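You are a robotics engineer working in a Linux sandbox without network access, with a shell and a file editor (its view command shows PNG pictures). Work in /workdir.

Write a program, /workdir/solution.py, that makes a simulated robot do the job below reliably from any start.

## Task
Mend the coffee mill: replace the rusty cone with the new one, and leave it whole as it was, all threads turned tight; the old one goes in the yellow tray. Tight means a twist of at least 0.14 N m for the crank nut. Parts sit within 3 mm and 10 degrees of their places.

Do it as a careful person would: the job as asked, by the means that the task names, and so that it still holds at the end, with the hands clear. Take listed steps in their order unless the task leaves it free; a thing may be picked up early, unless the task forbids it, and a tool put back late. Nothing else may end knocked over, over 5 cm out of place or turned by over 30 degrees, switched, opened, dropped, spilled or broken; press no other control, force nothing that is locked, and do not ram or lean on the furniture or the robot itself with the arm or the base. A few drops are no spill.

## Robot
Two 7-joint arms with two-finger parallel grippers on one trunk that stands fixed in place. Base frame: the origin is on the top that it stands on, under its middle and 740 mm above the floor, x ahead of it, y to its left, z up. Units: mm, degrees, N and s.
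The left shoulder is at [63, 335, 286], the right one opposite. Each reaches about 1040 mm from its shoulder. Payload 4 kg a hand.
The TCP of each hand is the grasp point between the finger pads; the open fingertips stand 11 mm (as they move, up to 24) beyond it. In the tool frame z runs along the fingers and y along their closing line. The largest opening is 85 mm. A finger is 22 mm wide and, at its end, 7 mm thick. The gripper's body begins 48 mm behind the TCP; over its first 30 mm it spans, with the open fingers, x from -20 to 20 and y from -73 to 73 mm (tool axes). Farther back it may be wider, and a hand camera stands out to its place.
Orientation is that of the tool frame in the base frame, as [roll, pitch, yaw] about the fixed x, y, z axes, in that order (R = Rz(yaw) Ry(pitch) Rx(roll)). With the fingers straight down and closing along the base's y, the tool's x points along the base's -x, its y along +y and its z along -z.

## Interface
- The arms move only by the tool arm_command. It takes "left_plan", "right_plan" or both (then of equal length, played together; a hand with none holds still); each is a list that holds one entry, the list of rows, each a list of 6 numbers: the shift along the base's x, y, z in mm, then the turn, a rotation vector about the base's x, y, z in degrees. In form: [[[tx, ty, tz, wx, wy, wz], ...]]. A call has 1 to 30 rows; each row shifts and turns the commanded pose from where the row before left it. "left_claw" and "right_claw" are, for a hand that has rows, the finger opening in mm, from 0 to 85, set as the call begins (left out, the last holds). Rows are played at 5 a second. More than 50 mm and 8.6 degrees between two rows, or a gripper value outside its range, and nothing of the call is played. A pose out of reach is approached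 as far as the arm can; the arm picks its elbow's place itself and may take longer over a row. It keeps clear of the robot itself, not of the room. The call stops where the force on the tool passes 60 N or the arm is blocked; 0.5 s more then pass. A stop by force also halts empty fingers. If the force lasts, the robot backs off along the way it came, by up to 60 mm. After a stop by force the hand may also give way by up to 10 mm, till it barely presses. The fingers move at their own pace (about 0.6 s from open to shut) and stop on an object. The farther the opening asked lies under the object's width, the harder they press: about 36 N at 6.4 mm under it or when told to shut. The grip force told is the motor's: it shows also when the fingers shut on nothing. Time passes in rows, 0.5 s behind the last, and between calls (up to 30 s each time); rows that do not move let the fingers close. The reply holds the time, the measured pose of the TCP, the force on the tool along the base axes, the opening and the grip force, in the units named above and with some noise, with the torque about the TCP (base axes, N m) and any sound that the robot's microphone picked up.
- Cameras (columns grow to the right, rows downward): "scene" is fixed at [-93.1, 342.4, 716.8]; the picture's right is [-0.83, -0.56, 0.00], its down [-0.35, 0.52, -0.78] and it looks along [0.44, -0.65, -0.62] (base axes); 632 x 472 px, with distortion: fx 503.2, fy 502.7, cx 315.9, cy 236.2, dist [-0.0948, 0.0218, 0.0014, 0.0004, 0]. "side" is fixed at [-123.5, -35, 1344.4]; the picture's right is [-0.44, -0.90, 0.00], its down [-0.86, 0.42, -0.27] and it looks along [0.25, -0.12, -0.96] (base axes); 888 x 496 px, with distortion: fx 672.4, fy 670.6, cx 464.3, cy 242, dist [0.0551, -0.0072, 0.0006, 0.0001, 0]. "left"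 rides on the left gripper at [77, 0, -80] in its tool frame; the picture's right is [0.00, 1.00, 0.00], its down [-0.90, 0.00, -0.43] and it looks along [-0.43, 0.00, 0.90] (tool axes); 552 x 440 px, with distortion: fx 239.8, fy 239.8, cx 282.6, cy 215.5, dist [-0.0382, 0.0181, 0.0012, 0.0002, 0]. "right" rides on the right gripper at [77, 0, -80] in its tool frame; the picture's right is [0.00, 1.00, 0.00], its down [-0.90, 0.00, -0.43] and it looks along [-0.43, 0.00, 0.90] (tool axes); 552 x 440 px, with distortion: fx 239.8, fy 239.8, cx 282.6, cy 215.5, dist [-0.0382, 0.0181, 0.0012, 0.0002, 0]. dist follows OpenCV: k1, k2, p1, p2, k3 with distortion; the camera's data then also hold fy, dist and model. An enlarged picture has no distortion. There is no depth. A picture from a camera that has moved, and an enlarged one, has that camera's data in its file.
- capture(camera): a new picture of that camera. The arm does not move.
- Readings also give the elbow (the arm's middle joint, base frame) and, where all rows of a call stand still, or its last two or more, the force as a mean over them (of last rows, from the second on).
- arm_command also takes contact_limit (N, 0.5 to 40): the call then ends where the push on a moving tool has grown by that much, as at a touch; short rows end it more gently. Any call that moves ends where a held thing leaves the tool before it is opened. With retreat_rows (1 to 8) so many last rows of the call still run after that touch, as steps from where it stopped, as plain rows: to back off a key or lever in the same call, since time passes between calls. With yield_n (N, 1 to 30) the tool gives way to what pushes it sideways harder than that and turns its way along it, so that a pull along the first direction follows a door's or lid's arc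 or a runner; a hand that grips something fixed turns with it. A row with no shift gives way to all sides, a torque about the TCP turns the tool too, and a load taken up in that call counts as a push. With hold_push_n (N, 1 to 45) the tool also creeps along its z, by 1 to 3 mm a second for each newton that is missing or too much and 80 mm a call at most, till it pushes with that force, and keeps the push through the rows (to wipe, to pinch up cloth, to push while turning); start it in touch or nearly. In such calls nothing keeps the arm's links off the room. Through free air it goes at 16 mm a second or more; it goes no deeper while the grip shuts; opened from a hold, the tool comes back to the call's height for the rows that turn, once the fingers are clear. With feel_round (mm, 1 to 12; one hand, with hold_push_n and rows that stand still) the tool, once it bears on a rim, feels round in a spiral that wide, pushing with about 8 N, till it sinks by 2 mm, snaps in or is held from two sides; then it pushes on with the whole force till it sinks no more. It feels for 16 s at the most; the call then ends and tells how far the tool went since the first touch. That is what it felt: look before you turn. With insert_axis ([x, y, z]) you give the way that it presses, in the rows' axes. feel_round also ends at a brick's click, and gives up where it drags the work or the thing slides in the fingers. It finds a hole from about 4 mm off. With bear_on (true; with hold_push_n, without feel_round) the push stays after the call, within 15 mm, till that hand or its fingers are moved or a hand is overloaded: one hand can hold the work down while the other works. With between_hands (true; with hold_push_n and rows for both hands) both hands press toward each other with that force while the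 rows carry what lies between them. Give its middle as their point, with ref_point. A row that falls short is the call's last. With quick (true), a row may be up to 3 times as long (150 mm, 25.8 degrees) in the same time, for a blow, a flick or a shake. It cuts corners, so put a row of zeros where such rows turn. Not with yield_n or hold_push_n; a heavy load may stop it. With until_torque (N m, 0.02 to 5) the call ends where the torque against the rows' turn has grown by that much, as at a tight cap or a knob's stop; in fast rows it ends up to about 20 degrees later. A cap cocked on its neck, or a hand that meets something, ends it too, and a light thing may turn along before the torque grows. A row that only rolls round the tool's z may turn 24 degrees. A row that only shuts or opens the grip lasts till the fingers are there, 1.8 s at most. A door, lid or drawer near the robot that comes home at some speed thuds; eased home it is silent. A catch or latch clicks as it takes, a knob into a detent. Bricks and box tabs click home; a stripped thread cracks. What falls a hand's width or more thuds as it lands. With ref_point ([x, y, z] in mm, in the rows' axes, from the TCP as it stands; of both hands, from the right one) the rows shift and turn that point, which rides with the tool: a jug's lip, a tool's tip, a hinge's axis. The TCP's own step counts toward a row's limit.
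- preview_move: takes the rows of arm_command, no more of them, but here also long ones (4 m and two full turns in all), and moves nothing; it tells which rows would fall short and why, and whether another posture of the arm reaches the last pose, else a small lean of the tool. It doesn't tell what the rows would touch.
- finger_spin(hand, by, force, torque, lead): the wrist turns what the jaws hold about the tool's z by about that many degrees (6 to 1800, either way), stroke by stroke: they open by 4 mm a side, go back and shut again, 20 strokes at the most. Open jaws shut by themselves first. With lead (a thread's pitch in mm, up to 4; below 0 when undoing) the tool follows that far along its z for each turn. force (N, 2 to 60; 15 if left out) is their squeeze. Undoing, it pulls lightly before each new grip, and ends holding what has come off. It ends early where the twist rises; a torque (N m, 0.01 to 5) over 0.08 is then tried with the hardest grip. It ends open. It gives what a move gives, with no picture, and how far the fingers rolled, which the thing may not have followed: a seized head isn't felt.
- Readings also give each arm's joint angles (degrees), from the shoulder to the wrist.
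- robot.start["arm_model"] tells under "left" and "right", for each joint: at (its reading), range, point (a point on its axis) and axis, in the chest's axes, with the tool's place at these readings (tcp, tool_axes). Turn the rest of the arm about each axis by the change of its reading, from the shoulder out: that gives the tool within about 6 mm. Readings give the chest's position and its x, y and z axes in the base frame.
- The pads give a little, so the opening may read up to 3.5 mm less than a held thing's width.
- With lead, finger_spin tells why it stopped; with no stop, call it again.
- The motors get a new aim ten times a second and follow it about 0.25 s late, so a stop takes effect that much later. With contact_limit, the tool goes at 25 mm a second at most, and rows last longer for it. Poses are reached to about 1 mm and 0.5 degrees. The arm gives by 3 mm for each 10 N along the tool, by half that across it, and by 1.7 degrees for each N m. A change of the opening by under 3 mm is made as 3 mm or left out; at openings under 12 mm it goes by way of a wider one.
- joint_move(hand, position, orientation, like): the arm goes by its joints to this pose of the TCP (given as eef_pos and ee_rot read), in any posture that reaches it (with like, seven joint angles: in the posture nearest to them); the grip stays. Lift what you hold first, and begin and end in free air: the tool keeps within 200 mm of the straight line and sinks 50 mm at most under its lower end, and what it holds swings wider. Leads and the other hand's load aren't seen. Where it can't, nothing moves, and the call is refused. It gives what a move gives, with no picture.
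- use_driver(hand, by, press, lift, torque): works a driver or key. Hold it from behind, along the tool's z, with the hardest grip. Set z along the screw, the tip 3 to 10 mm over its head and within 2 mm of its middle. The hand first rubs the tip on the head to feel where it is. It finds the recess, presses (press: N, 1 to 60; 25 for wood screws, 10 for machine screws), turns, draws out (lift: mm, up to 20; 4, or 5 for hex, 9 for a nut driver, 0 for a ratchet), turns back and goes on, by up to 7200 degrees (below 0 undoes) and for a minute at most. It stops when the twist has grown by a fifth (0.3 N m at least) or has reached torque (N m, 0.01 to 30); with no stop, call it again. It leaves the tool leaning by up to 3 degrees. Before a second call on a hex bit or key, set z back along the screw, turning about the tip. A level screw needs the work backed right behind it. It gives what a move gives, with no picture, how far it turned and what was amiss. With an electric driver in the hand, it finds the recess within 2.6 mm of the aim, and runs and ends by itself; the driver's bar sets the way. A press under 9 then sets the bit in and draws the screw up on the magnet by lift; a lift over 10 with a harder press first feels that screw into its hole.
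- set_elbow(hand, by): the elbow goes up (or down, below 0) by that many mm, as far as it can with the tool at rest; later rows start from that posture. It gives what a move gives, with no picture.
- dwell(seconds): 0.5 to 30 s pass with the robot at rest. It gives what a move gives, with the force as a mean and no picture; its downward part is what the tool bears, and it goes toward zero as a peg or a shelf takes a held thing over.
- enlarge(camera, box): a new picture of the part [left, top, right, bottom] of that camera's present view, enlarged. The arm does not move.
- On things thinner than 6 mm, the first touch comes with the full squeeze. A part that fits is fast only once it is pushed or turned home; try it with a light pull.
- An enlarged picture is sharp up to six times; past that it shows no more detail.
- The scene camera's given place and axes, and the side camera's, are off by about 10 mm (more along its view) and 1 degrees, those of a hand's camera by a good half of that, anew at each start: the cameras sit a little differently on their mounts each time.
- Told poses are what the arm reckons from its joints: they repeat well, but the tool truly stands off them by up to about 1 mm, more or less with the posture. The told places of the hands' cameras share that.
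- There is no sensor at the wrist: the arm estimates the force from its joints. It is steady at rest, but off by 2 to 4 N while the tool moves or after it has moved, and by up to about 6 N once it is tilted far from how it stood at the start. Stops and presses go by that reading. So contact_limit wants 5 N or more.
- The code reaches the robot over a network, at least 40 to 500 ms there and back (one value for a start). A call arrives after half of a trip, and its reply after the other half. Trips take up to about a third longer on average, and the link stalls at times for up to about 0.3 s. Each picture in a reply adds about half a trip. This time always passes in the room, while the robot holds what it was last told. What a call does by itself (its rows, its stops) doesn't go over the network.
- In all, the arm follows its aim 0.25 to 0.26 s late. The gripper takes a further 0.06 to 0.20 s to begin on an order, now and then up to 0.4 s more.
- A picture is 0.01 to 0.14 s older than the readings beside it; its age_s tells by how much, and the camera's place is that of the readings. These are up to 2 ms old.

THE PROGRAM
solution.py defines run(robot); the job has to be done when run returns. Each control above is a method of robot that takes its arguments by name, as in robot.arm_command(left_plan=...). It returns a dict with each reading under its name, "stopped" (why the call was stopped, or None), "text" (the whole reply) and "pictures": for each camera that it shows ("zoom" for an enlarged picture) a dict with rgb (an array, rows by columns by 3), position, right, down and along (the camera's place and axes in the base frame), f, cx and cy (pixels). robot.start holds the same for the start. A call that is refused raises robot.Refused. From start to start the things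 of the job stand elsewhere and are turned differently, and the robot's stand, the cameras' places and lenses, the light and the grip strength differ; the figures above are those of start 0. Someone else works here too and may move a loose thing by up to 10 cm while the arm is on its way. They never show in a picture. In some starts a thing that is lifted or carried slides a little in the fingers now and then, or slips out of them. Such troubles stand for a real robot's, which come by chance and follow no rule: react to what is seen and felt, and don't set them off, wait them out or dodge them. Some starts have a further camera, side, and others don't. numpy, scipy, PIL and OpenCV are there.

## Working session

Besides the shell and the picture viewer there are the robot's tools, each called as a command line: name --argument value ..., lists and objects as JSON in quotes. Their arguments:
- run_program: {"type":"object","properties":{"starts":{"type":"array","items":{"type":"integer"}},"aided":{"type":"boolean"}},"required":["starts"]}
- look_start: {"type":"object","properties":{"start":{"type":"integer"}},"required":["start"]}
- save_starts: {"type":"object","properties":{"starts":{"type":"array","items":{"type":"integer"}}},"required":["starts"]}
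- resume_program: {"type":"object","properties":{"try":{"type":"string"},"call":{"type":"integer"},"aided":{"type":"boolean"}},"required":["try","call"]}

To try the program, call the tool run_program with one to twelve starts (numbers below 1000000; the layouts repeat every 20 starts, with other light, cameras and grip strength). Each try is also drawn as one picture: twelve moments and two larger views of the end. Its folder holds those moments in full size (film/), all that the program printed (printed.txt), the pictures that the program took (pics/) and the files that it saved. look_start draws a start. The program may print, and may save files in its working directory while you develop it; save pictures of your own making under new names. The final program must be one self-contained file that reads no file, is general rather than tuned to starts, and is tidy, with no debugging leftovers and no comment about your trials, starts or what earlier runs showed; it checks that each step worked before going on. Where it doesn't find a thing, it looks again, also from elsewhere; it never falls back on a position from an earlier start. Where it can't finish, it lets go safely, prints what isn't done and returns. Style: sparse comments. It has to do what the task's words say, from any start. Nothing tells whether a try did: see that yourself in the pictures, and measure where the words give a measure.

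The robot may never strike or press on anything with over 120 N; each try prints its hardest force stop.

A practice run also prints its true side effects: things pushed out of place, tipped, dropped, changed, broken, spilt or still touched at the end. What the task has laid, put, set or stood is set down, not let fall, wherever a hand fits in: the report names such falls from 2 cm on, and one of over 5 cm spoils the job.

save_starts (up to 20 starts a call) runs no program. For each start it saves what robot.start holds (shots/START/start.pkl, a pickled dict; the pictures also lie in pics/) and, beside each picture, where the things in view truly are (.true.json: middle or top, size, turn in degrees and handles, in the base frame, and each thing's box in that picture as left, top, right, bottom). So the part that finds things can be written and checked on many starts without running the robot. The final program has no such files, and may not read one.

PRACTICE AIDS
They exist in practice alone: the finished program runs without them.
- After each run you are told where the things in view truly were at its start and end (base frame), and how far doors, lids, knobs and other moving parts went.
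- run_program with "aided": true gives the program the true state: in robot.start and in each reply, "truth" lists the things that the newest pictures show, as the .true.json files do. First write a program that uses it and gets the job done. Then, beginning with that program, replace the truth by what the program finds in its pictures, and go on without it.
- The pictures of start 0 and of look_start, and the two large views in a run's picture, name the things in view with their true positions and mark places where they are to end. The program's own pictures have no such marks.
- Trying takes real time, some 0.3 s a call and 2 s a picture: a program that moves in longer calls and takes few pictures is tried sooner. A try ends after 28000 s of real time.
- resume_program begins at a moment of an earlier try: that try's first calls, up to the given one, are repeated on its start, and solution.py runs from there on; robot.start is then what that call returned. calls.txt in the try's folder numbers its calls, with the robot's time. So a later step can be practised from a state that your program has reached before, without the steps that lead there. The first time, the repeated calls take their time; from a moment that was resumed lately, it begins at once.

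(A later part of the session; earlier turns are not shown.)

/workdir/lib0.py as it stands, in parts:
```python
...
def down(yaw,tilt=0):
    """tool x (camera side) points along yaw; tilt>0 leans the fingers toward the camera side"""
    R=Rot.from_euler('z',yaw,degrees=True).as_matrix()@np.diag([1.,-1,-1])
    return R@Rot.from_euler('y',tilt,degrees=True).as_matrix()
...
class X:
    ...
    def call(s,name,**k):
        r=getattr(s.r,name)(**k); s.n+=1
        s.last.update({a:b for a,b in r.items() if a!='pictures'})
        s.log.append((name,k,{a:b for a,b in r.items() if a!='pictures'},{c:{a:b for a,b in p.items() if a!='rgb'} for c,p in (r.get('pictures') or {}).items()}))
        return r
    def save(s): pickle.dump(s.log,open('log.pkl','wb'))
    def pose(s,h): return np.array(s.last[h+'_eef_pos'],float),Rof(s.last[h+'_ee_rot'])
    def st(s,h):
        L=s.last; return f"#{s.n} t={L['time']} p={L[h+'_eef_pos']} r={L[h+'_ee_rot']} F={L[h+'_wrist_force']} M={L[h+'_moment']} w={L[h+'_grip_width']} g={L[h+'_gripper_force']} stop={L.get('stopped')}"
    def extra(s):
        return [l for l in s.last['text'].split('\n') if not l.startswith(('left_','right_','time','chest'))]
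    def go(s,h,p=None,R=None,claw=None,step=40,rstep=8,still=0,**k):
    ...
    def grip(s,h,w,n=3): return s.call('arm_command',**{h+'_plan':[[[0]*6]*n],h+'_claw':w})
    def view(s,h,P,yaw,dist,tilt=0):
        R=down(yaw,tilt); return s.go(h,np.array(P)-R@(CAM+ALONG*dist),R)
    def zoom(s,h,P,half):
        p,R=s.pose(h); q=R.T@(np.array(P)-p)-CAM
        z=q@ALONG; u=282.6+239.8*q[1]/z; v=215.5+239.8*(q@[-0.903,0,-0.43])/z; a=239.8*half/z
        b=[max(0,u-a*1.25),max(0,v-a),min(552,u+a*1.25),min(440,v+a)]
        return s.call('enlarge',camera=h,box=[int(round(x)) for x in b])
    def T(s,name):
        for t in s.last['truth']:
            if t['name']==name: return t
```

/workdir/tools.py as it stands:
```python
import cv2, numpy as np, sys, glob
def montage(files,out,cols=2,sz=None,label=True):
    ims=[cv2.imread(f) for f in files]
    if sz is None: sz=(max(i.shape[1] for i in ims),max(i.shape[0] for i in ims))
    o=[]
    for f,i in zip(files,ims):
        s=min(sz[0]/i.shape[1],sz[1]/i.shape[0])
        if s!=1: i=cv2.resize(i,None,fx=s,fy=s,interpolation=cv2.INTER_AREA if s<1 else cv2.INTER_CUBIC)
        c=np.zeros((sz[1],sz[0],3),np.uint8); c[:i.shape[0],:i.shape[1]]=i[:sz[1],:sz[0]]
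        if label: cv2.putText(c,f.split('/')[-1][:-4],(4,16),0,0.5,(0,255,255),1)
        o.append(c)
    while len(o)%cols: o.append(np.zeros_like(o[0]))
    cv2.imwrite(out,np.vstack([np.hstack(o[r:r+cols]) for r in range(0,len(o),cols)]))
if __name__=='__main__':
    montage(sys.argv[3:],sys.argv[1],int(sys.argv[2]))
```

View /workdir/view/a.png

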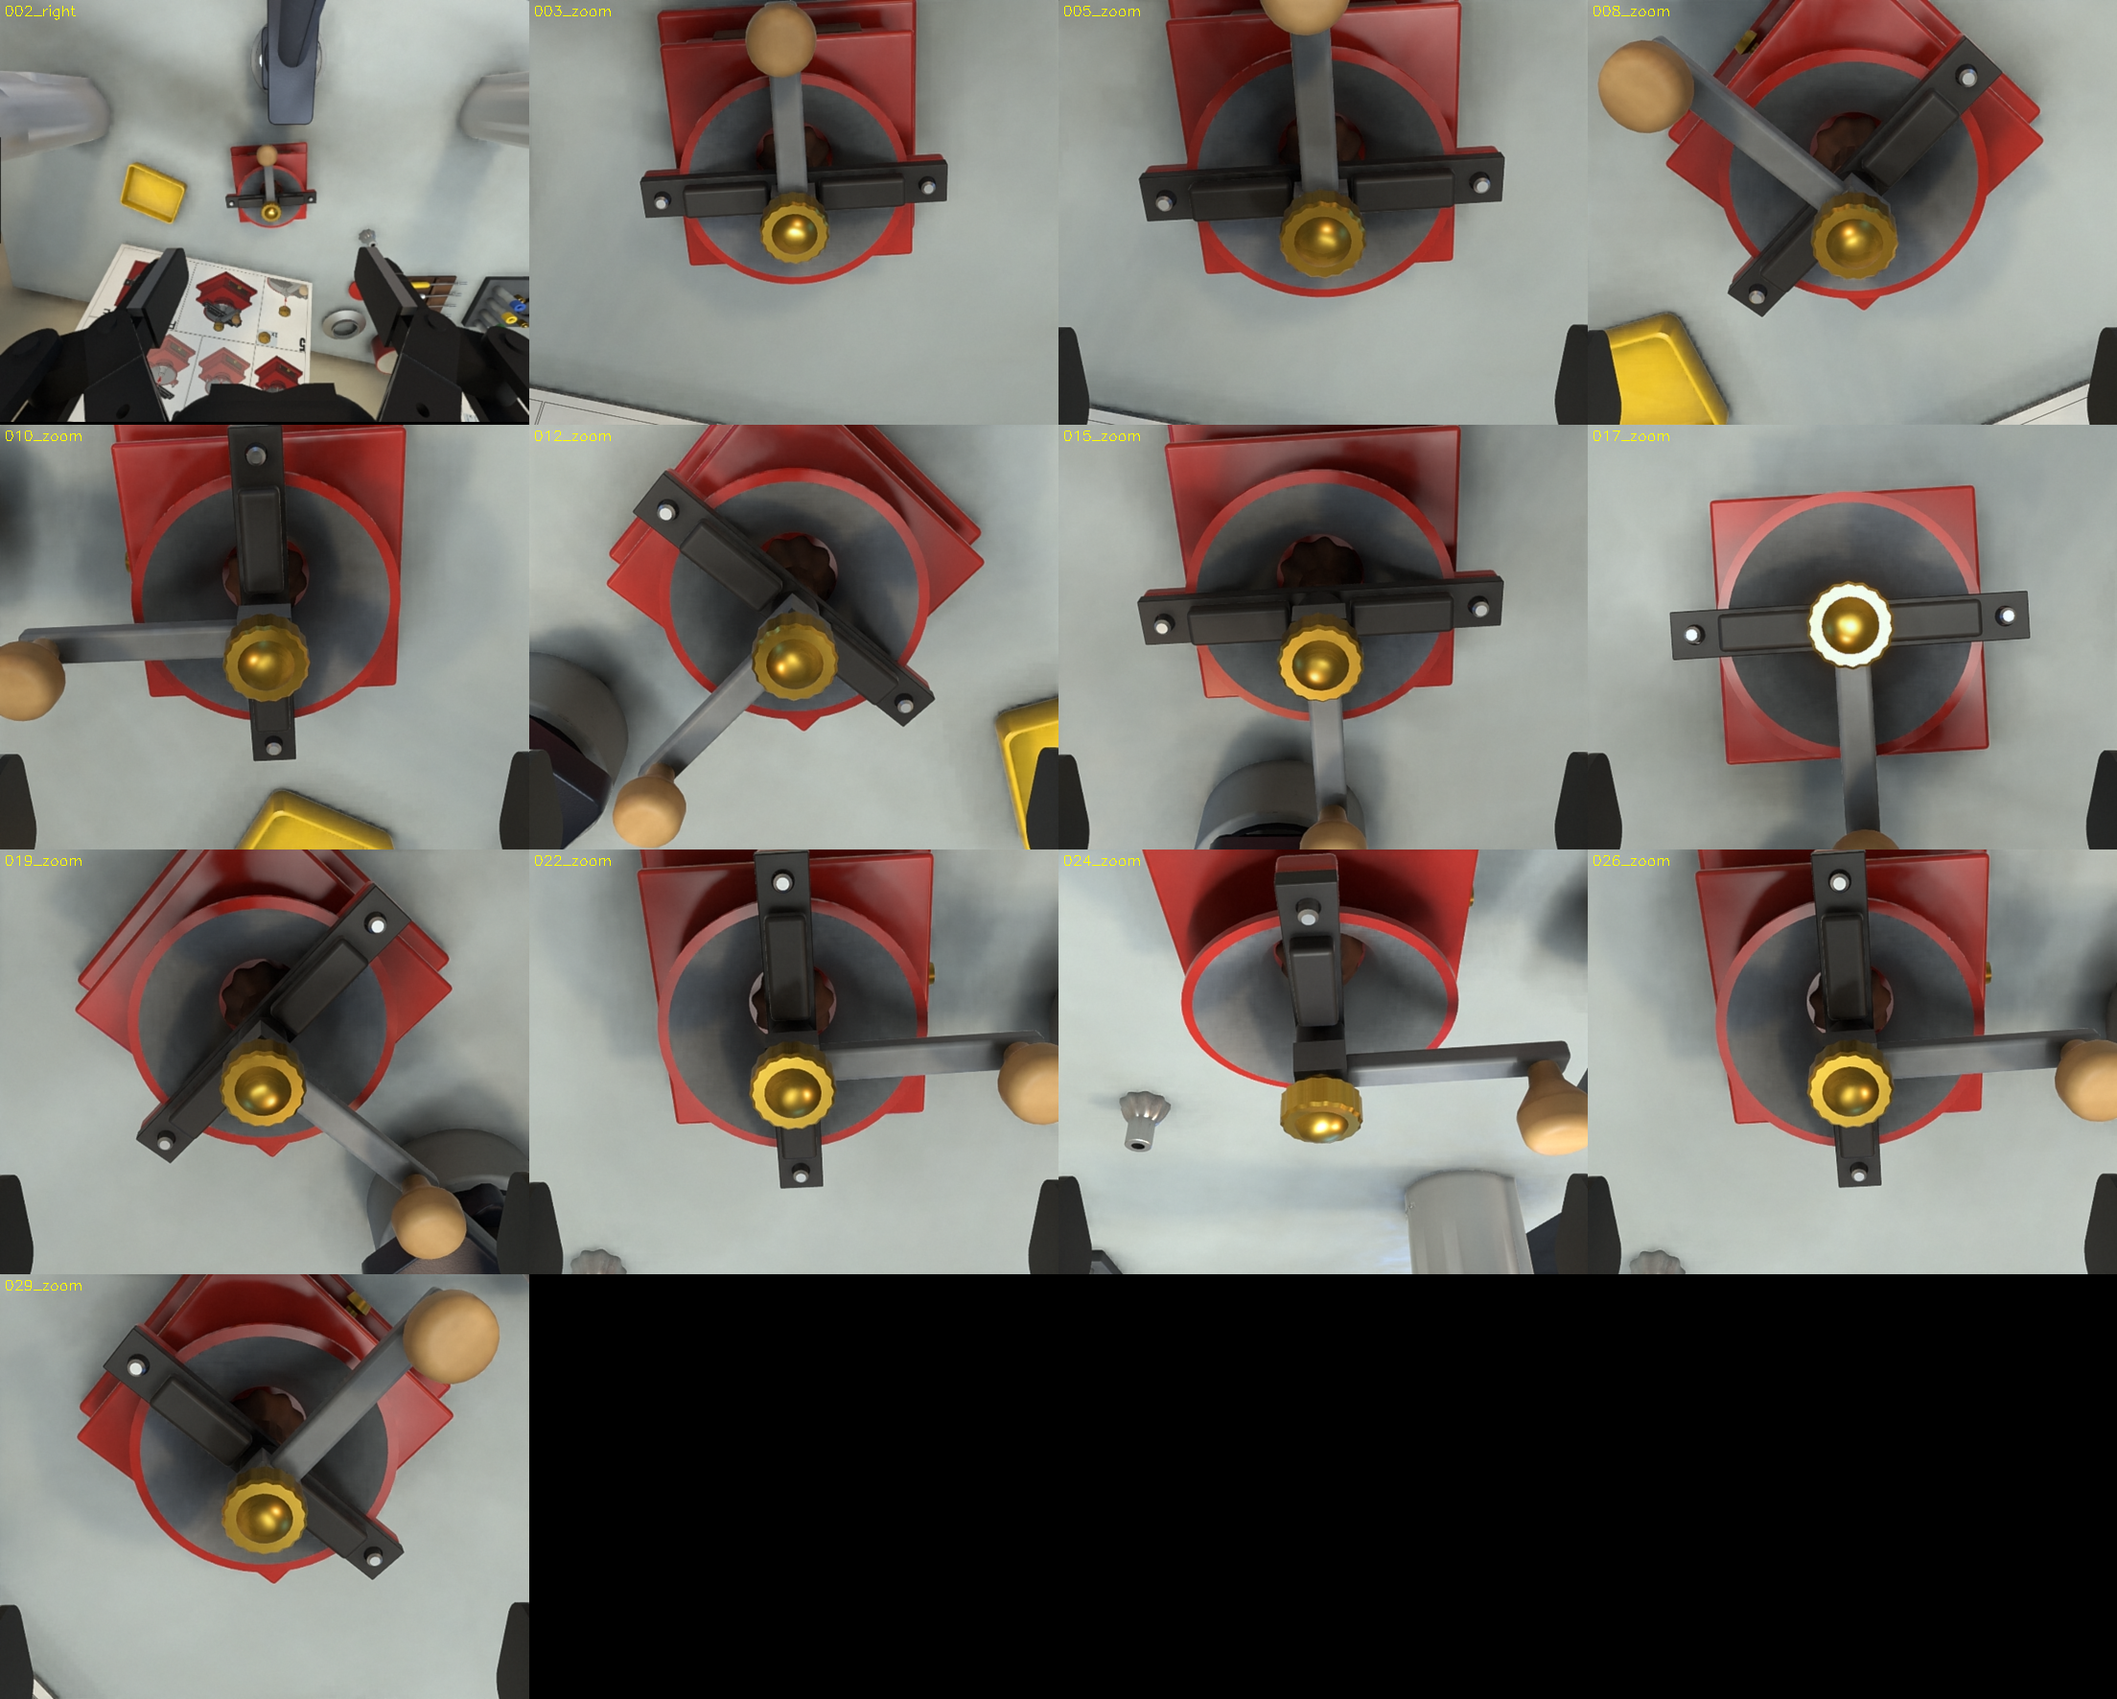

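```bash
cd /workdir; cat > e2.py <<'E'
def tr(x,names):
    return [(t['name'],t['centre'],t['yaw'],t['tilt']) for t in x.last['truth'] if t['name'] in names]
def run(robot):
    x=X(robot); h='right'
    M=np.array(x.T('crank nut')['centre'])
    x.go(h,[M[0],M[1],250],down(180),claw=45); x.go(h,[M[0],M[1],200],down(93)); 
    x.go(h,[M[0],M[1],141],down(93),step=10,still=2); print(x.st(h))
    x.go(h,[M[0],M[1],141],down(93),step=10,still=2); print(x.st(h))
    x.zoom(h,M,35)
    for i in range(8):
        r=x.call('finger_spin',hand=h,by=-360,lead=-1.0,force=30); print(x.st(h),x.extra())
        x.zoom(h,M,35); print(tr(x,['crank nut','mill crank','coffee mill']))
        if x.last[h+'_grip_width']<29: break
    x.save()
E
cat lib0.py e2.py > solution.py
```

```text
(no output)
```

run_program --starts '[5]' --aided true

```text
start 5: the program ran to its end; ended at 261 s after 19 calls; force stops 0; side effects: cm nut is still touched; picture: runs/004_start5/film.png
truly, at the start (base frame, mm): coffee mill middle [181.0, -24.0, 63.0], turned -87.0 degrees; new cone middle [304.0, 174.0, 17.0], turned 15.0 degrees; bridge bar middle [181.0, -24.0, 93.0], turned -87.0 degrees; mill crank middle [141.0, -26.0, 121.0], turned -177.0 degrees; crank nut middle [181.0, -24.0, 125.0], turned -87.0 degrees; rusty cone middle [181.0, -24.0, 67.0], turned -87.0 degrees; scrap top [203.0, -238.0, 4.0], turned -117.0 degrees; leaflet middle [465.0, -158.0, 133.0], turned -105.0 degrees; fondue lid middle [447.0, 192.0, 15.0], turned -90.0 degrees; splash guard middle [572.0, 162.0, 12.0], turned -90.0 degrees; yellow fondue fork middle [426.0, 349.0, 15.0], turned 0.0 degrees; white fondue fork middle [462.0, 349.0, 15.0], turned 0.0 degrees; blue fondue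 fork middle [498.0, 349.0, 15.0], turned 0.0 degrees; green fondue fork middle [534.0, 349.0, 15.0], turned 0.0 degrees; fork rest middle [482.0, 342.0, 6.0], turned -90.0 degrees; fondue pot middle [652.0, 297.0, 28.0], turned -90.0 degrees
truly, at the end (base frame, mm): coffee mill middle [181.0, -24.0, 63.0], turned -87.0 degrees; new cone middle [304.0, 174.0, 17.0], turned 15.0 degrees; bridge bar middle [182.0, -24.0, 93.0], turned -87.0 degrees; mill crank middle [140.0, -26.0, 118.0], turned -177.0 degrees; crank nut middle [181.0, -24.0, 136.0], turned 146.0 degrees; rusty cone middle [181.0, -24.0, 67.0], turned -87.0 degrees; scrap top [203.0, -238.0, 4.0], turned -117.0 degrees; yellow tray middle [203.0, -238.0, 11.0], turned -117.0 degrees; leaflet middle [465.0, -158.0, 133.0], turned -105.0 degrees; fondue lid middle [447.0, 192.0, 15.0], turned -90.0 degrees; splash guard middle [572.0, 162.0, 12.0], turned -90.0 degrees; yellow fondue fork middle [426.0, 349.0, 15.0], turned 0.0 degrees; white fondue fork middle [462.0, 349.0, 15.0], turned 0.0 degrees; blue fondue fork middle [498.0, 349.0, 15.0], turned 0.0 degrees; green fondue fork middle [534.0, 349.0, 15.0], turned 0.0 degrees; fork rest middle [482.0, 342.0, 6.0], turned -90.0 degrees
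5] r=[180.0, 0.3, 93.1] F=[0.7, 1.1, -1.6] M=[-0.05, 0.04, 0.03] w=45.1 g=0.1 stop=None
#4 t=10.2 p=[180.0, -23.8, 140.7] r=[180.0, 0.3, 93.1] F=[-0.1, 0.2, -2.7] M=[0.03, -0.02, -0.04] w=45.1 g=0.0 stop=None
#6 t=47.1 p=[181.6, -23.7, 141.9] r=[-179.9, 0.0, -146.6] F=[-1.3, 3.0, -2.2] M=[-0.45, -0.16, 0.03] w=40.0 g=0.0 stop=None ['fingers rolled: -360.0', 'strokes: 4']
[('coffee mill', [181.0, -24.0, 63.0], -87.0, 0), ('mill crank', [141.0, -27.0, 120.0], -174.0, 4), ('crank nut', [181.0, -24.0, 125.0], -123.0, 0)]
#8 t=85.1 p=[181.3, -23.8, 142.2] r=[-179.5, 0.3, -146.9] F=[0.1, 0.8, -0.9] M=[-0.15, 0.0, -0.03] w=38.1 g=0.1 stop=None ['fingers rolled: -360.0', 'strokes: 4']
[('coffee mill', [181.0, -24.0, 63.0], -87.0, 0), ('mill crank', [140.0, -26.0, 118.0], -177.0, 6), ('crank nut', [181.0, -24.0, 126.0], -124.0, 0)]
#10 t=123.3 p=[181.8, -23.5, 142.9] r=[-179.8, 1.0, -146.8] F=[1.0, 1.0, 1.1] M=[-0.07, 0.09, -0.04] w=38.1 g=0.0 stop=None ['fingers rolled: -360.0', 'strokes: 4']
[('coffee mill', [181.0, -24.0, 63.0], -87.0, 0), ('mill crank', [140.0, -26.0, 118.0], -177.0, 6), ('crank nut', [181.0, -24.0, 127.0], -124.0, 0)]
#12 t=161.2 p=[181.0, -24.5, 143.5] r=[179.6, 1.5, -146.6] F=[-0.7, 1.1, 0.2] M=[-0.08, -0.1, -0.04] w=38.1 g=0.1 stop=None ['fingers rolled: -360.0', 'strokes: 4']
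[('coffee mill', [181.0, -24.0, 63.0], -87.0, 0), ('mill crank', [140.0, -26.0, 118.0], -177.0, 6), ('crank nut', [181.0, -24.0, 128.0], -124.0, 0)]
#14 t=200.2 p=[181.1, -24.3, 144.7] r=[179.3, 1.4, -146.2] F=[0.2, 0.9, -1.4] M=[-0.1, 0.09, 0.05] w=38.1 g=0.1 stop=None ['fingers rolled: -360.0', 'strokes: 4']
[('coffee mill', [181.0, -24.0, 63.0], -87.0, 0), ('mill crank', [140.0, -26.0, 118.0], -177.0, 6), ('crank nut', [181.0, -24.0, 129.0], -124.0, 0)]
#16 t=238.8 p=[181.5, -24.0, 145.1] r=[179.1, 1.4, -146.4] F=[1.3, 2.2, -1.0] M=[-0.27, 0.1, -0.08] w=38.1 g=0.1 stop=None ['fingers rolled: -360.0', 'strokes: 4']
[('coffee mill', [181.0, -24.0, 63.0], -87.0, 0), ('mill crank', [140.0, -26.0, 118.0], -177.0, 6), ('crank nut', [181.0, -24.0, 130.0], -124.0, 0)]
#18 t=260.5 p=[181.5, -25.0, 151.1] r=[-178.6, 1.0, -56.3] F=[0.0, 1.6, -2.8] M=[-0.27, -0.08, -0.05] w=25.0 g=35.5 stop=it has come off its thread and is still held ['fingers rolled: -270.0', 'strokes: 3', 'stopped: it has come off its thread and is still held']
[('coffee mill', [181.0, -24.0, 63.0], -87.0, 0), ('mill crank', [140.0, -26.0, 118.0], -177.0, 6), ('crank nut', [181.0, -24.0, 136.0], 146.0, 3)]
```

```bash
cd /workdir; head -c 600 runs/004_start5/printed.txt; ls -l --time-style=full-iso runs/004_start5/pics/*zoom.png runs/004_start5/solution.py | awk '{print $7,$9}'; python3 tools.py view/a.png 4 $(ls runs/004_start5/pics/*zoom*.png)
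```

```text
#3 t=8.3 p=[181.5, -24.1, 141.5] r=[180.0, 0.3, 93.1] F=[0.7, 1.1, -1.6] M=[-0.05, 0.04, 0.03] w=45.1 g=0.1 stop=None
#4 t=10.2 p=[180.0, -23.8, 140.7] r=[180.0, 0.3, 93.1] F=[-0.1, 0.2, -2.7] M=[0.03, -0.02, -0.04] w=45.1 g=0.0 stop=None
#6 t=47.1 p=[181.6, -23.7, 141.9] r=[-179.9, 0.0, -146.6] F=[-1.3, 3.0, -2.2] M=[-0.45, -0.16, 0.03] w=40.0 g=0.0 stop=None ['fingers rolled: -360.0', 'strokes: 4']
[('coffee mill', [181.0, -24.0, 63.0], -87.0, 0), ('mill crank', [141.0, -27.0, 120.0], -174.0, 4), ('crank nut', [181.0, -24.0, 125.0], -123.0, 0)]
#8 t=85.1 p=[181.3, -23.8, 142.2] r=[-179.5, 0.00:00:00.000000000 runs/004_start5/pics/006_zoom.png
00:00:00.000000000 runs/004_start5/pics/009_zoom.png
00:00:00.000000000 runs/004_start5/pics/012_zoom.png
00:00:00.000000000 runs/004_start5/pics/015_zoom.png
00:00:00.000000000 runs/004_start5/pics/018_zoom.png
00:00:00.000000000 runs/004_start5/pics/021_zoom.png
00:00:00.000000000 runs/004_start5/pics/024_zoom.png
00:00:00.000000000 runs/004_start5/pics/027_zoom.png
18:03:55.005476205 runs/004_start5/solution.py
```

View /workdir/view/a.png

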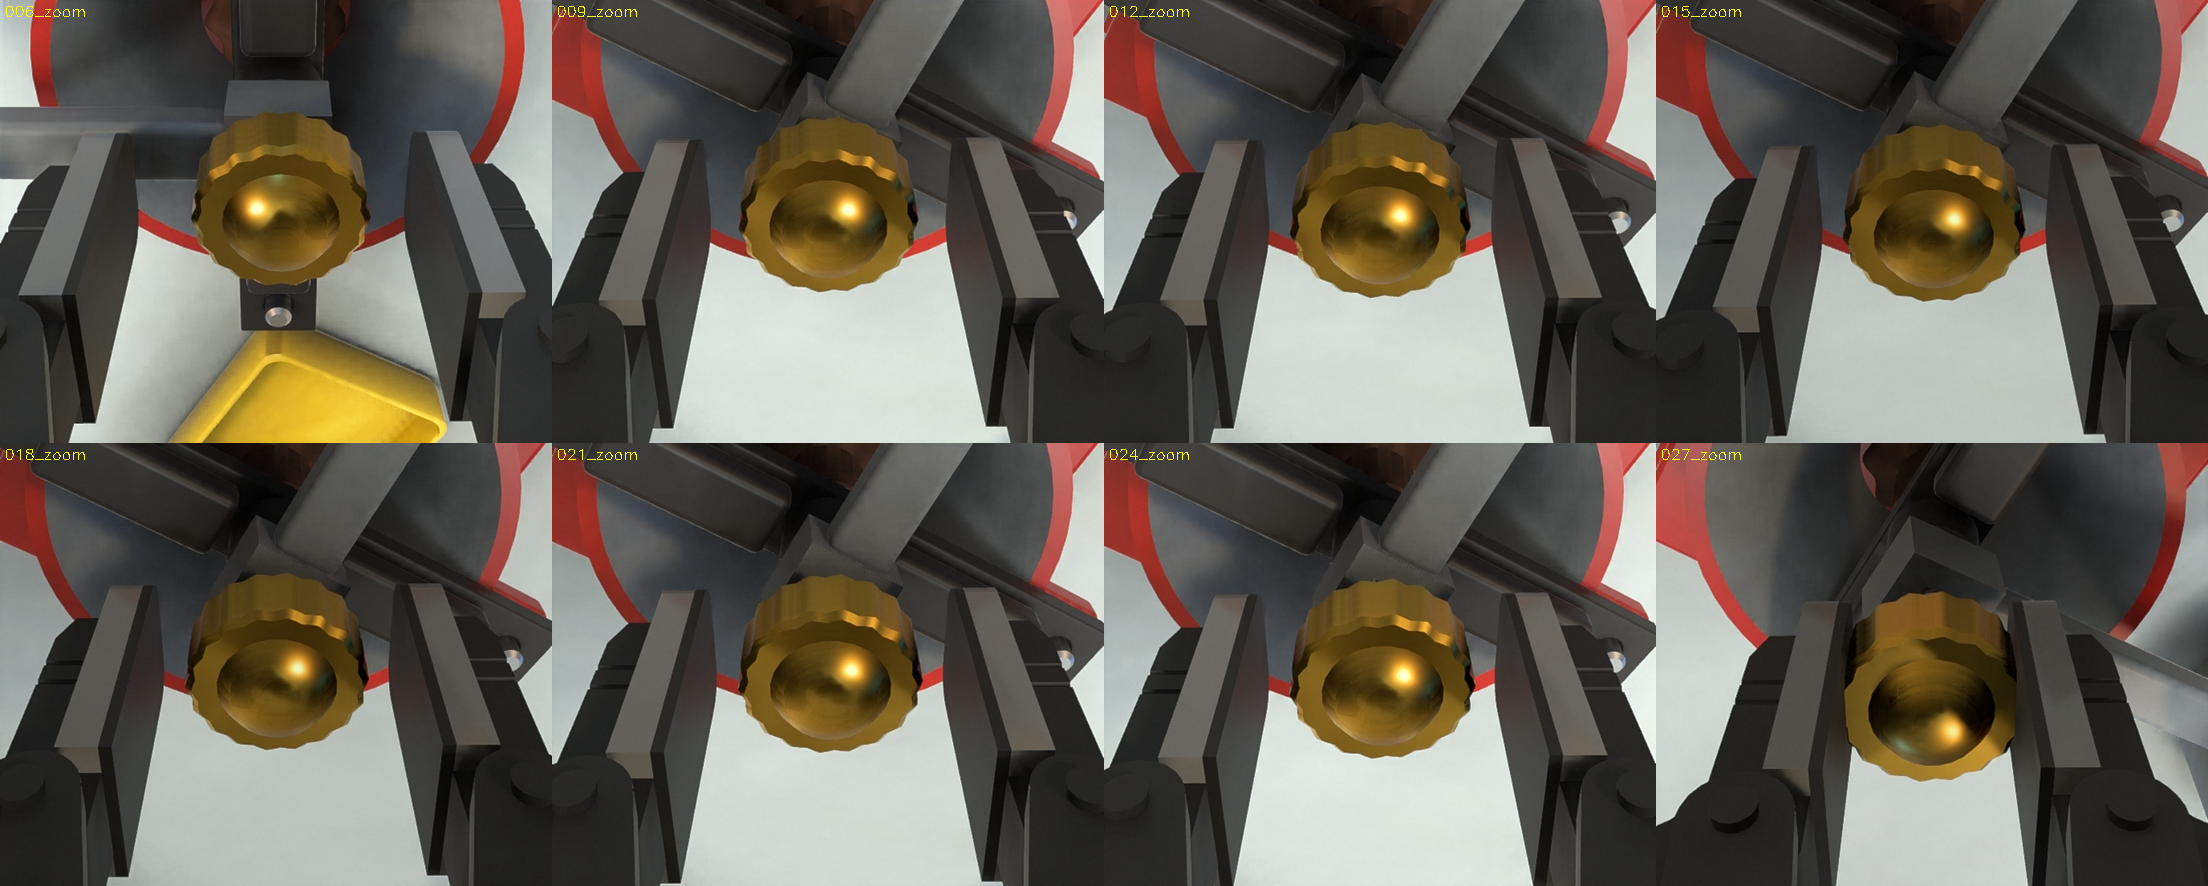

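```bash
cd /workdir; cat >> lib0.py <<'E'
def tr(x,names):
    return [(t['name'],t['centre'],t['yaw'],t['tilt']) for t in x.last['truth'] if t['name'] in names]
E
cat > e3.py <<'E'
def put(x,h,xy,z,yaw,w):
    p,R=x.pose(h)
    x.go(h,[p[0],p[1],200],R,step=8); x.zoom(h,x.pose(h)[0]-[0,0,15],45)
    x.go(h,[xy[0],xy[1],200],down(yaw)); x.go(h,[xy[0],xy[1],z+12],down(yaw),still=2); print(x.st(h))
    x.go(h,[xy[0],xy[1],z-8],down(yaw),step=1,contact_limit=6); print('touch',x.st(h))
    x.grip(h,w); p,R=x.pose(h); x.go(h,[p[0],p[1],200],R); 
def take(x,h,xy,z,yaw,w):
    x.go(h,[xy[0],xy[1],200],down(yaw),claw=w); x.go(h,[xy[0],xy[1],z],down(yaw),step=15,still=2); print(x.st(h))
    x.zoom(h,[xy[0],xy[1],z-15],60)
    x.grip(h,0,5); print('grip',x.st(h))
def run(robot):
    x=X(robot); h='right'
    M=np.array([181.3,-24.,0]); yaw=-87
    put(x,h,[330,20],25,0,45)
    u=np.array([np.cos(np.radians(yaw-90)),np.sin(np.radians(yaw-90)),0])
    x.view(h,M+[0,0,110],0,160); x.zoom(h,M+[0,0,110],25)
    x.zoom(h,M+[0,0,110],75)
    take(x,h,M+u*32,123,yaw+90,35)
    put(x,h,[230,110],23,yaw+90,35)
    x.view(h,M+[0,0,110],0,160); x.zoom(h,M+[0,0,110],25);x.zoom(h,M+[0,0,100],75)
    v=np.array([-u[1],u[0],0])
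    take(x,h,M-v*22,109,yaw,35)
    put(x,h,[310,-110],25,yaw,35)
    x.view(h,M+[0,0,110],0,160); x.zoom(h,M+[0,0,110],25);x.zoom(h,M+[0,0,90],75)
    take(x,h,M,93,0,32)
    put(x,h,[203,-238],47,0,35)
    x.view(h,M+[0,0,110],0,160); x.zoom(h,M+[0,0,110],25);x.zoom(h,M+[0,0,90],75)
    x.save()
E
cat lib0.py e3.py > solution.py
```

```text
(no output)
```

resume_program --try "runs/004_start5" --call 18 --aided true

```text
start 5: the program ran to its end; ended at 403 s after 63 calls; force stops 0; side effects: none; picture: runs/005_start5/film.png
truly, at the start (base frame, mm): coffee mill middle [181.0, -24.0, 63.0], turned -87.0 degrees; new cone middle [304.0, 174.0, 17.0], turned 15.0 degrees; bridge bar middle [181.0, -24.0, 93.0], turned -87.0 degrees; mill crank middle [141.0, -26.0, 121.0], turned -177.0 degrees; crank nut middle [181.0, -24.0, 125.0], turned -87.0 degrees; rusty cone middle [181.0, -24.0, 67.0], turned -87.0 degrees; scrap top [203.0, -238.0, 4.0], turned -117.0 degrees; leaflet middle [465.0, -158.0, 133.0], turned -105.0 degrees; fondue lid middle [447.0, 192.0, 15.0], turned -90.0 degrees; splash guard middle [572.0, 162.0, 12.0], turned -90.0 degrees; yellow fondue fork middle [426.0, 349.0, 15.0], turned 0.0 degrees; white fondue fork middle [462.0, 349.0, 15.0], turned 0.0 degrees; blue fondue fork middle [498.0, 349.0, 15.0], turned 0.0 degrees; green fondue fork middle [534.0, 349.0, 15.0], turned 0.0 degrees; fork rest middle [482.0, 342.0, 6.0], turned -90.0 degrees; fondue pot middle [652.0, 297.0, 28.0], turned -90.0 degrees
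truly, at the end (base frame, mm): coffee mill middle [181.0, -24.0, 63.0], turned -87.0 degrees; new cone middle [304.0, 174.0, 17.0], turned 15.0 degrees; bridge bar middle [320.0, -133.0, 9.0], turned -88.0 degrees; mill crank middle [85.0, 33.0, 9.0], turned -107.0 degrees; crank nut middle [197.0, -14.0, 75.0], turned -104.0 degrees; rusty cone middle [181.0, -24.0, 67.0], turned -87.0 degrees; scrap top [203.0, -238.0, 4.0], turned -117.0 degrees; yellow tray middle [203.0, -238.0, 11.0], turned -117.0 degrees; leaflet middle [490.0, -169.0, 133.0], turned -101.0 degrees; fondue lid middle [447.0, 192.0, 15.0], turned -90.0 degrees; splash guard middle [572.0, 162.0, 12.0], turned -90.0 degrees; yellow fondue fork middle [426.0, 349.0, 15.0], turned 0.0 degrees; white fondue fork middle [462.0, 349.0, 15.0], turned 0.0 degrees; blue fondue fork middle [498.0, 349.0, 15.0], turned 0.0 degrees; green fondue fork middle [534.0, 349.0, 15.0], turned 0.0 degrees; fork rest middle [482.0, 342.0, 6.0], turned -90.0 degrees
#4 t=265.0 p=[221.7, -12.6, 199.2] r=[-178.7, 0.8, -40.7] F=[-0.6, 1.3, -1.6] M=[-0.07, -0.11, -0.06] w=25.0 g=35.8 stop=None
touch #9 t=298.5 p=[210.0, -19.4, 105.7] r=[-172.8, -3.2, -30.4] F=[1.6, 1.9, -0.8] M=[-0.22, -0.02, 0.02] w=25.0 g=35.4 stop=stopped in row 30 (right hand): the force on the tool changed by as much as was asked; the commanded pose now lies on the row's line, as far along as the tool got
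#16 t=304.5 p=[201.0, -22.1, 157.0] r=[-172.8, -3.3, -29.0] F=[0.7, 0.7, -1.1] M=[0.05, 0.05, -0.1] w=34.9 g=0.1 stop=None
grip #18 t=306.7 p=[201.1, -22.1, 157.1] r=[-172.8, -3.2, -29.1] F=[0.7, 0.7, -1.2] M=[0.04, 0.06, -0.1] w=0.0 g=28.6 stop=None
#22 t=310.1 p=[197.6, -21.8, 176.5] r=[-172.8, -3.3, -29.0] F=[-0.7, -1.1, -0.7] M=[0.2, -0.2, 0.01] w=0.0 g=29.0 stop=None
touch #23 t=315.4 p=[193.1, -15.4, 161.5] r=[-172.4, -3.7, -27.4] F=[1.1, 0.9, -2.8] M=[0.02, 0.09, -0.04] w=0.0 g=28.6 stop=stopped in row 23 (right hand): the force on the tool changed by as much as was asked; the commanded pose now lies on the row's line, as far along as the tool got
#30 t=325.4 p=[180.0, -2.1, 109.3] r=[-179.5, 0.1, -86.6] F=[2.8, 1.0, 2.4] M=[-0.11, 0.22, 0.0] w=35.2 g=0.9 stop=None
grip #32 t=327.6 p=[180.5, -0.6, 112.3] r=[-179.6, -0.1, -86.6] F=[0.5, 2.0, 8.9] M=[-0.09, -0.21, -0.04] w=17.9 g=35.6 stop=None
#36 t=334.3 p=[315.4, -109.8, 43.0] r=[-178.8, -0.5, -87.1] F=[1.1, 0.3, -3.3] M=[0.08, 0.08, 0.02] w=17.9 g=36.1 stop=None
touch #37 t=337.3 p=[321.1, -109.8, 39.7] r=[-177.6, -0.5, -87.0] F=[0.2, -0.1, -3.8] M=[0.05, -0.04, -0.13] w=14.4 g=35.7 stop=stopped in row 12 (right hand): the arm was blocked (upper arm on something outside); the commanded pose is now the measured one
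#44 t=345.1 p=[233.1, -62.5, 181.0] r=[-179.4, -0.7, -38.7] F=[1.8, 1.3, -1.3] M=[-0.19, 0.17, 0.01] w=32.3 g=0.0 stop=None
grip #46 t=347.4 p=[232.7, -62.9, 181.0] r=[-179.4, -0.7, -38.8] F=[1.3, 0.9, -0.5] M=[-0.08, 0.11, -0.03] w=0.0 g=26.1 stop=None
#50 t=350.6 p=[226.8, -78.8, 187.4] r=[-178.9, -0.8, -36.2] F=[-0.2, 1.0, 0.7] M=[-0.14, 0.15, 0.05] w=0.0 g=25.9 stop=None
touch #58 t=399.6 p=[200.1, -167.1, 102.5] r=[-178.7, -0.6, -17.3] F=[2.2, 1.3, -1.9] M=[-0.23, 0.33, -0.11] w=0.0 g=25.9 stop=None
```

```bash
cd /workdir; ls runs
```

```text
002_start0
003_start5
004_start5
005_start5
```

```bash
cd /workdir; cat > showlog.py <<'E'
import pickle,sys
L=pickle.load(open(sys.argv[1]+'/log.pkl','rb')); h=sys.argv[2]
a=int(sys.argv[3]) if len(sys.argv)>3 else 0; b=int(sys.argv[4]) if len(sys.argv)>4 else 9999
for i,(n,k,r,p) in enumerate(L):
    if not a<=i+1<=b or 'time' not in r: continue
    print(i+1,n,r['time'],r[h+'_eef_pos'],r[h+'_ee_rot'],r[h+'_joint angles'],[l[:230] for l in r['text'].split('\n') if not l.startswith(('left_','right_','time','chest'))])
E
python3 showlog.py runs/005_start5 right 1 8;  python3 showlog.py runs/005_start5 right 34 42
```

```text
1 arm_command 262.6 [181.1, -25.4, 200.3] [-178.7, 1.1, -56.2] [14.9, 57.9, -105.7, 116.5, 56.2, 87.4, 168.4] ["right joints allow a turn about the tool's z of: [360.0, -20.0]"]
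3 arm_command 264.2 [221.6, -12.8, 200.6] [-178.7, 0.7, -40.7] [23.7, 81.0, -125.3, 111.9, 67.6, 117.4, 175.4] ['right hand out of reach, approached as far as the arm can: row 3 (row 3: joint 6, 7 at its end (1 is at the shoulder); short by 16.0 mm and 6.0 degrees)', "right joints allow a turn about the tool's z of: [360.0, 0.0]"]
4 arm_command 265.0 [221.7, -12.6, 199.2] [-178.7, 0.8, -40.7] [23.7, 81.1, -125.2, 112.1, 67.7, 117.3, 175.4] ['right hand out of reach, approached as far as the arm can: row 1 (row 1: joint 6, 7 at its end (1 is at the shoulder); short by 32.0 mm and 7.0 degrees)', "right joints allow a turn about the tool's z of: [360.0, 0.0]"]
5 arm_command 271.8 [219.6, -13.8, 178.3] [-177.6, 0.1, -38.7] [24.1, 83.2, -123.9, 115.4, 70.0, 116.8, 175.5] ["right joints allow a turn about the tool's z of: [360.0, 0.0]"]
6 arm_command 278.4 [217.4, -14.9, 159.1] [-176.4, -0.7, -36.4] [25.2, 85.6, -123.1, 118.4, 72.5, 117.3, 175.4] ["right joints allow a turn about the tool's z of: [360.0, 0.0]"]
7 arm_command 285.2 [214.5, -16.0, 139.3] [-175.5, -1.0, -34.4] [25.5, 87.8, -121.8, 121.3, 75.0, 116.9, 175.8] ["right joints allow a turn about the tool's z of: [360.0, 0.0]"]
8 arm_command 291.8 [212.4, -17.6, 121.4] [-174.4, -2.1, -32.4] [26.2, 89.6, -120.2, 124.2, 77.6, 116.9, 175.8] ["right joints allow a turn about the tool's z of: [360.0, 0.0]"]
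35 arm_command 332.3 [309.4, -111.1, 200.0] [-179.8, 0.4, -87.0] [-5.4, 70.6, -115.8, 114.8, 61.2, 103.2, 155.6] ["right joints allow a turn about the tool's z of: [360.0, -20.0]"]
36 arm_command 334.3 [315.4, -109.8, 43.0] [-178.8, -0.5, -87.1] [-3.9, 86.1, -98.5, 125.6, 82.7, 95.6, 150.6] ["right joints allow a turn about the tool's z of: [360.0, -20.0]", 'the right upper arm leant on something, up to 54 N', 'hardest press of base, trunk or arm so far: 54 N']
37 arm_command 337.3 [321.1, -109.8, 39.7] [-177.6, -0.5, -87.0] [-4.0, 85.9, -97.6, 126.0, 84.1, 95.3, 150.7] ["right joints allow a turn about the tool's z of: [360.0, -20.0]", 'the right upper arm leant on something, up to 72 N', 'hardest press of base, trunk or arm so far: 71 N', 'stops so far: 1', 'stopped in row 12 (right hand): the arm was blocked (upper arm on something outside); the commanded pose is now the measured one']
38 arm_command 338.9 [321.0, -110.3, 39.4] [-177.5, -0.8, -87.0] [-3.8, 85.9, -97.4, 125.9, 84.1, 95.4, 150.6] ["right joints allow a turn about the tool's z of: [360.0, -20.0]", 'the right upper arm leant on something, up to 48 N', 'hardest press of base, trunk or arm so far: 71 N', 'stops so far: 1']
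39 arm_command 340.5 [316.0, -109.9, 195.2] [-178.6, -0.3, -86.9] [-5.2, 70.0, -114.2, 115.0, 62.4, 102.6, 156.3] ["right joints allow a turn about the tool's z of: [360.0, -20.0]", 'the right upper arm leant on something, up to 45 N', 'hardest press of base, trunk or arm so far: 71 N', 'stops so far: 1']
40 arm_command 342.6 [236.7, -63.6, 183.2] [-179.4, -0.7, -39.7] [17.4, 82.5, -126.3, 118.9, 64.1, 117.5, 175.4] ['right hand out of reach, approached as far as the arm can: row 7 (row 7: joint 6, 7 at its end (1 is at the shoulder); short by 14.0 mm and 8.0 degrees)', "right joints allow a turn about the tool's z of: [360.0, 0.0]", 'hardest press of base, trunk or arm so far: 71 N', 'stops so far: 1']
```

View /workdir/runs/005_start5/film.png

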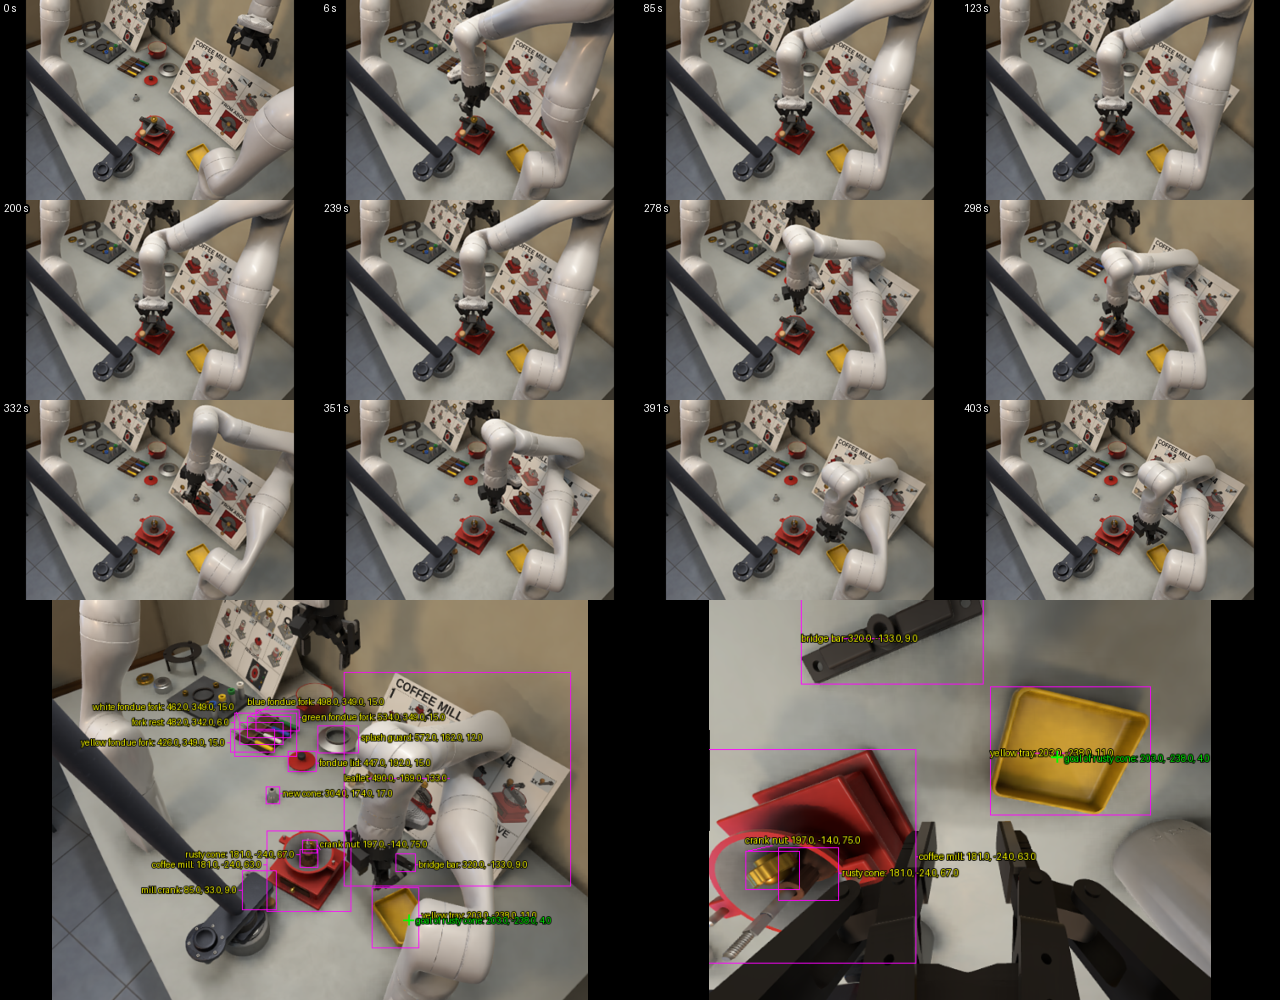

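```bash
cd /workdir; cat > e4.py <<'E'
def run(robot):
    x=X(robot); h='right'; t0=time.time()
    def s(tag): 
        L=x.last; print(tag,L['time'],L[h+'_eef_pos'],L[h+'_ee_rot'],L[h+'_joint angles'],L[h+'_elbow'],L[h+'_wrist_force'],L[h+'_moment'],L['stopped'],round(time.time()-t0,1))
    def rows(r,**k): return x.call('arm_command',**{h+'_plan':[r]},**k)
    s('start')
    sg=-1 if x.last[h+'_joint angles'][6]>0 else 1
    rows([[0,0,0,0,0,sg*24]]*5); s('roll120')
    x.go(h,[181,-24,250],down(68)); s('above')
    x.go(h,[181,-24,180],down(68)); s('low')
    x.call('set_elbow',hand=h,by=200); s('elbow')
    for i in range(3): rows([[0]*6]); s('zero')
    for d in (0.3,0.3,0.3,0.3,-0.3,-0.3,-0.3,-0.3,2,-2): rows([[d,0,0,0,0,0]]); s(f'dx{d}')
    rows([[0,0,0,0,0,24]]*5); s('+120')
    rows([[0,0,0,0,0,-24]]*10); s('-240')
    rows([[0,0,0,0,0,24]]*10); s('+240')
    try:
        rows([[0,0,0,0,0,-60]]*4,quick=True); s('-240q')
    except robot.Refused as e:
        print(e); rows([[0,0,0,0,0,-24]]*10); s('-240')
    rows([[0,0,0,0,0,-15]]*2); s('-30')
    rows([[0,0,0,0,0,24]]*12); s('+288')
    rows([[0,0,0,0,0,-23]]*6); s('-138')
    print(x.call('preview_move',**{h+'_plan':[[[0,0,-20,0,0,0],[-140,180,0,0,0,0],[0,0,-110,0,0,0]]]}))
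    x.save()
E
cat lib0.py e4.py > solution.py
```

```text
(no output)
```

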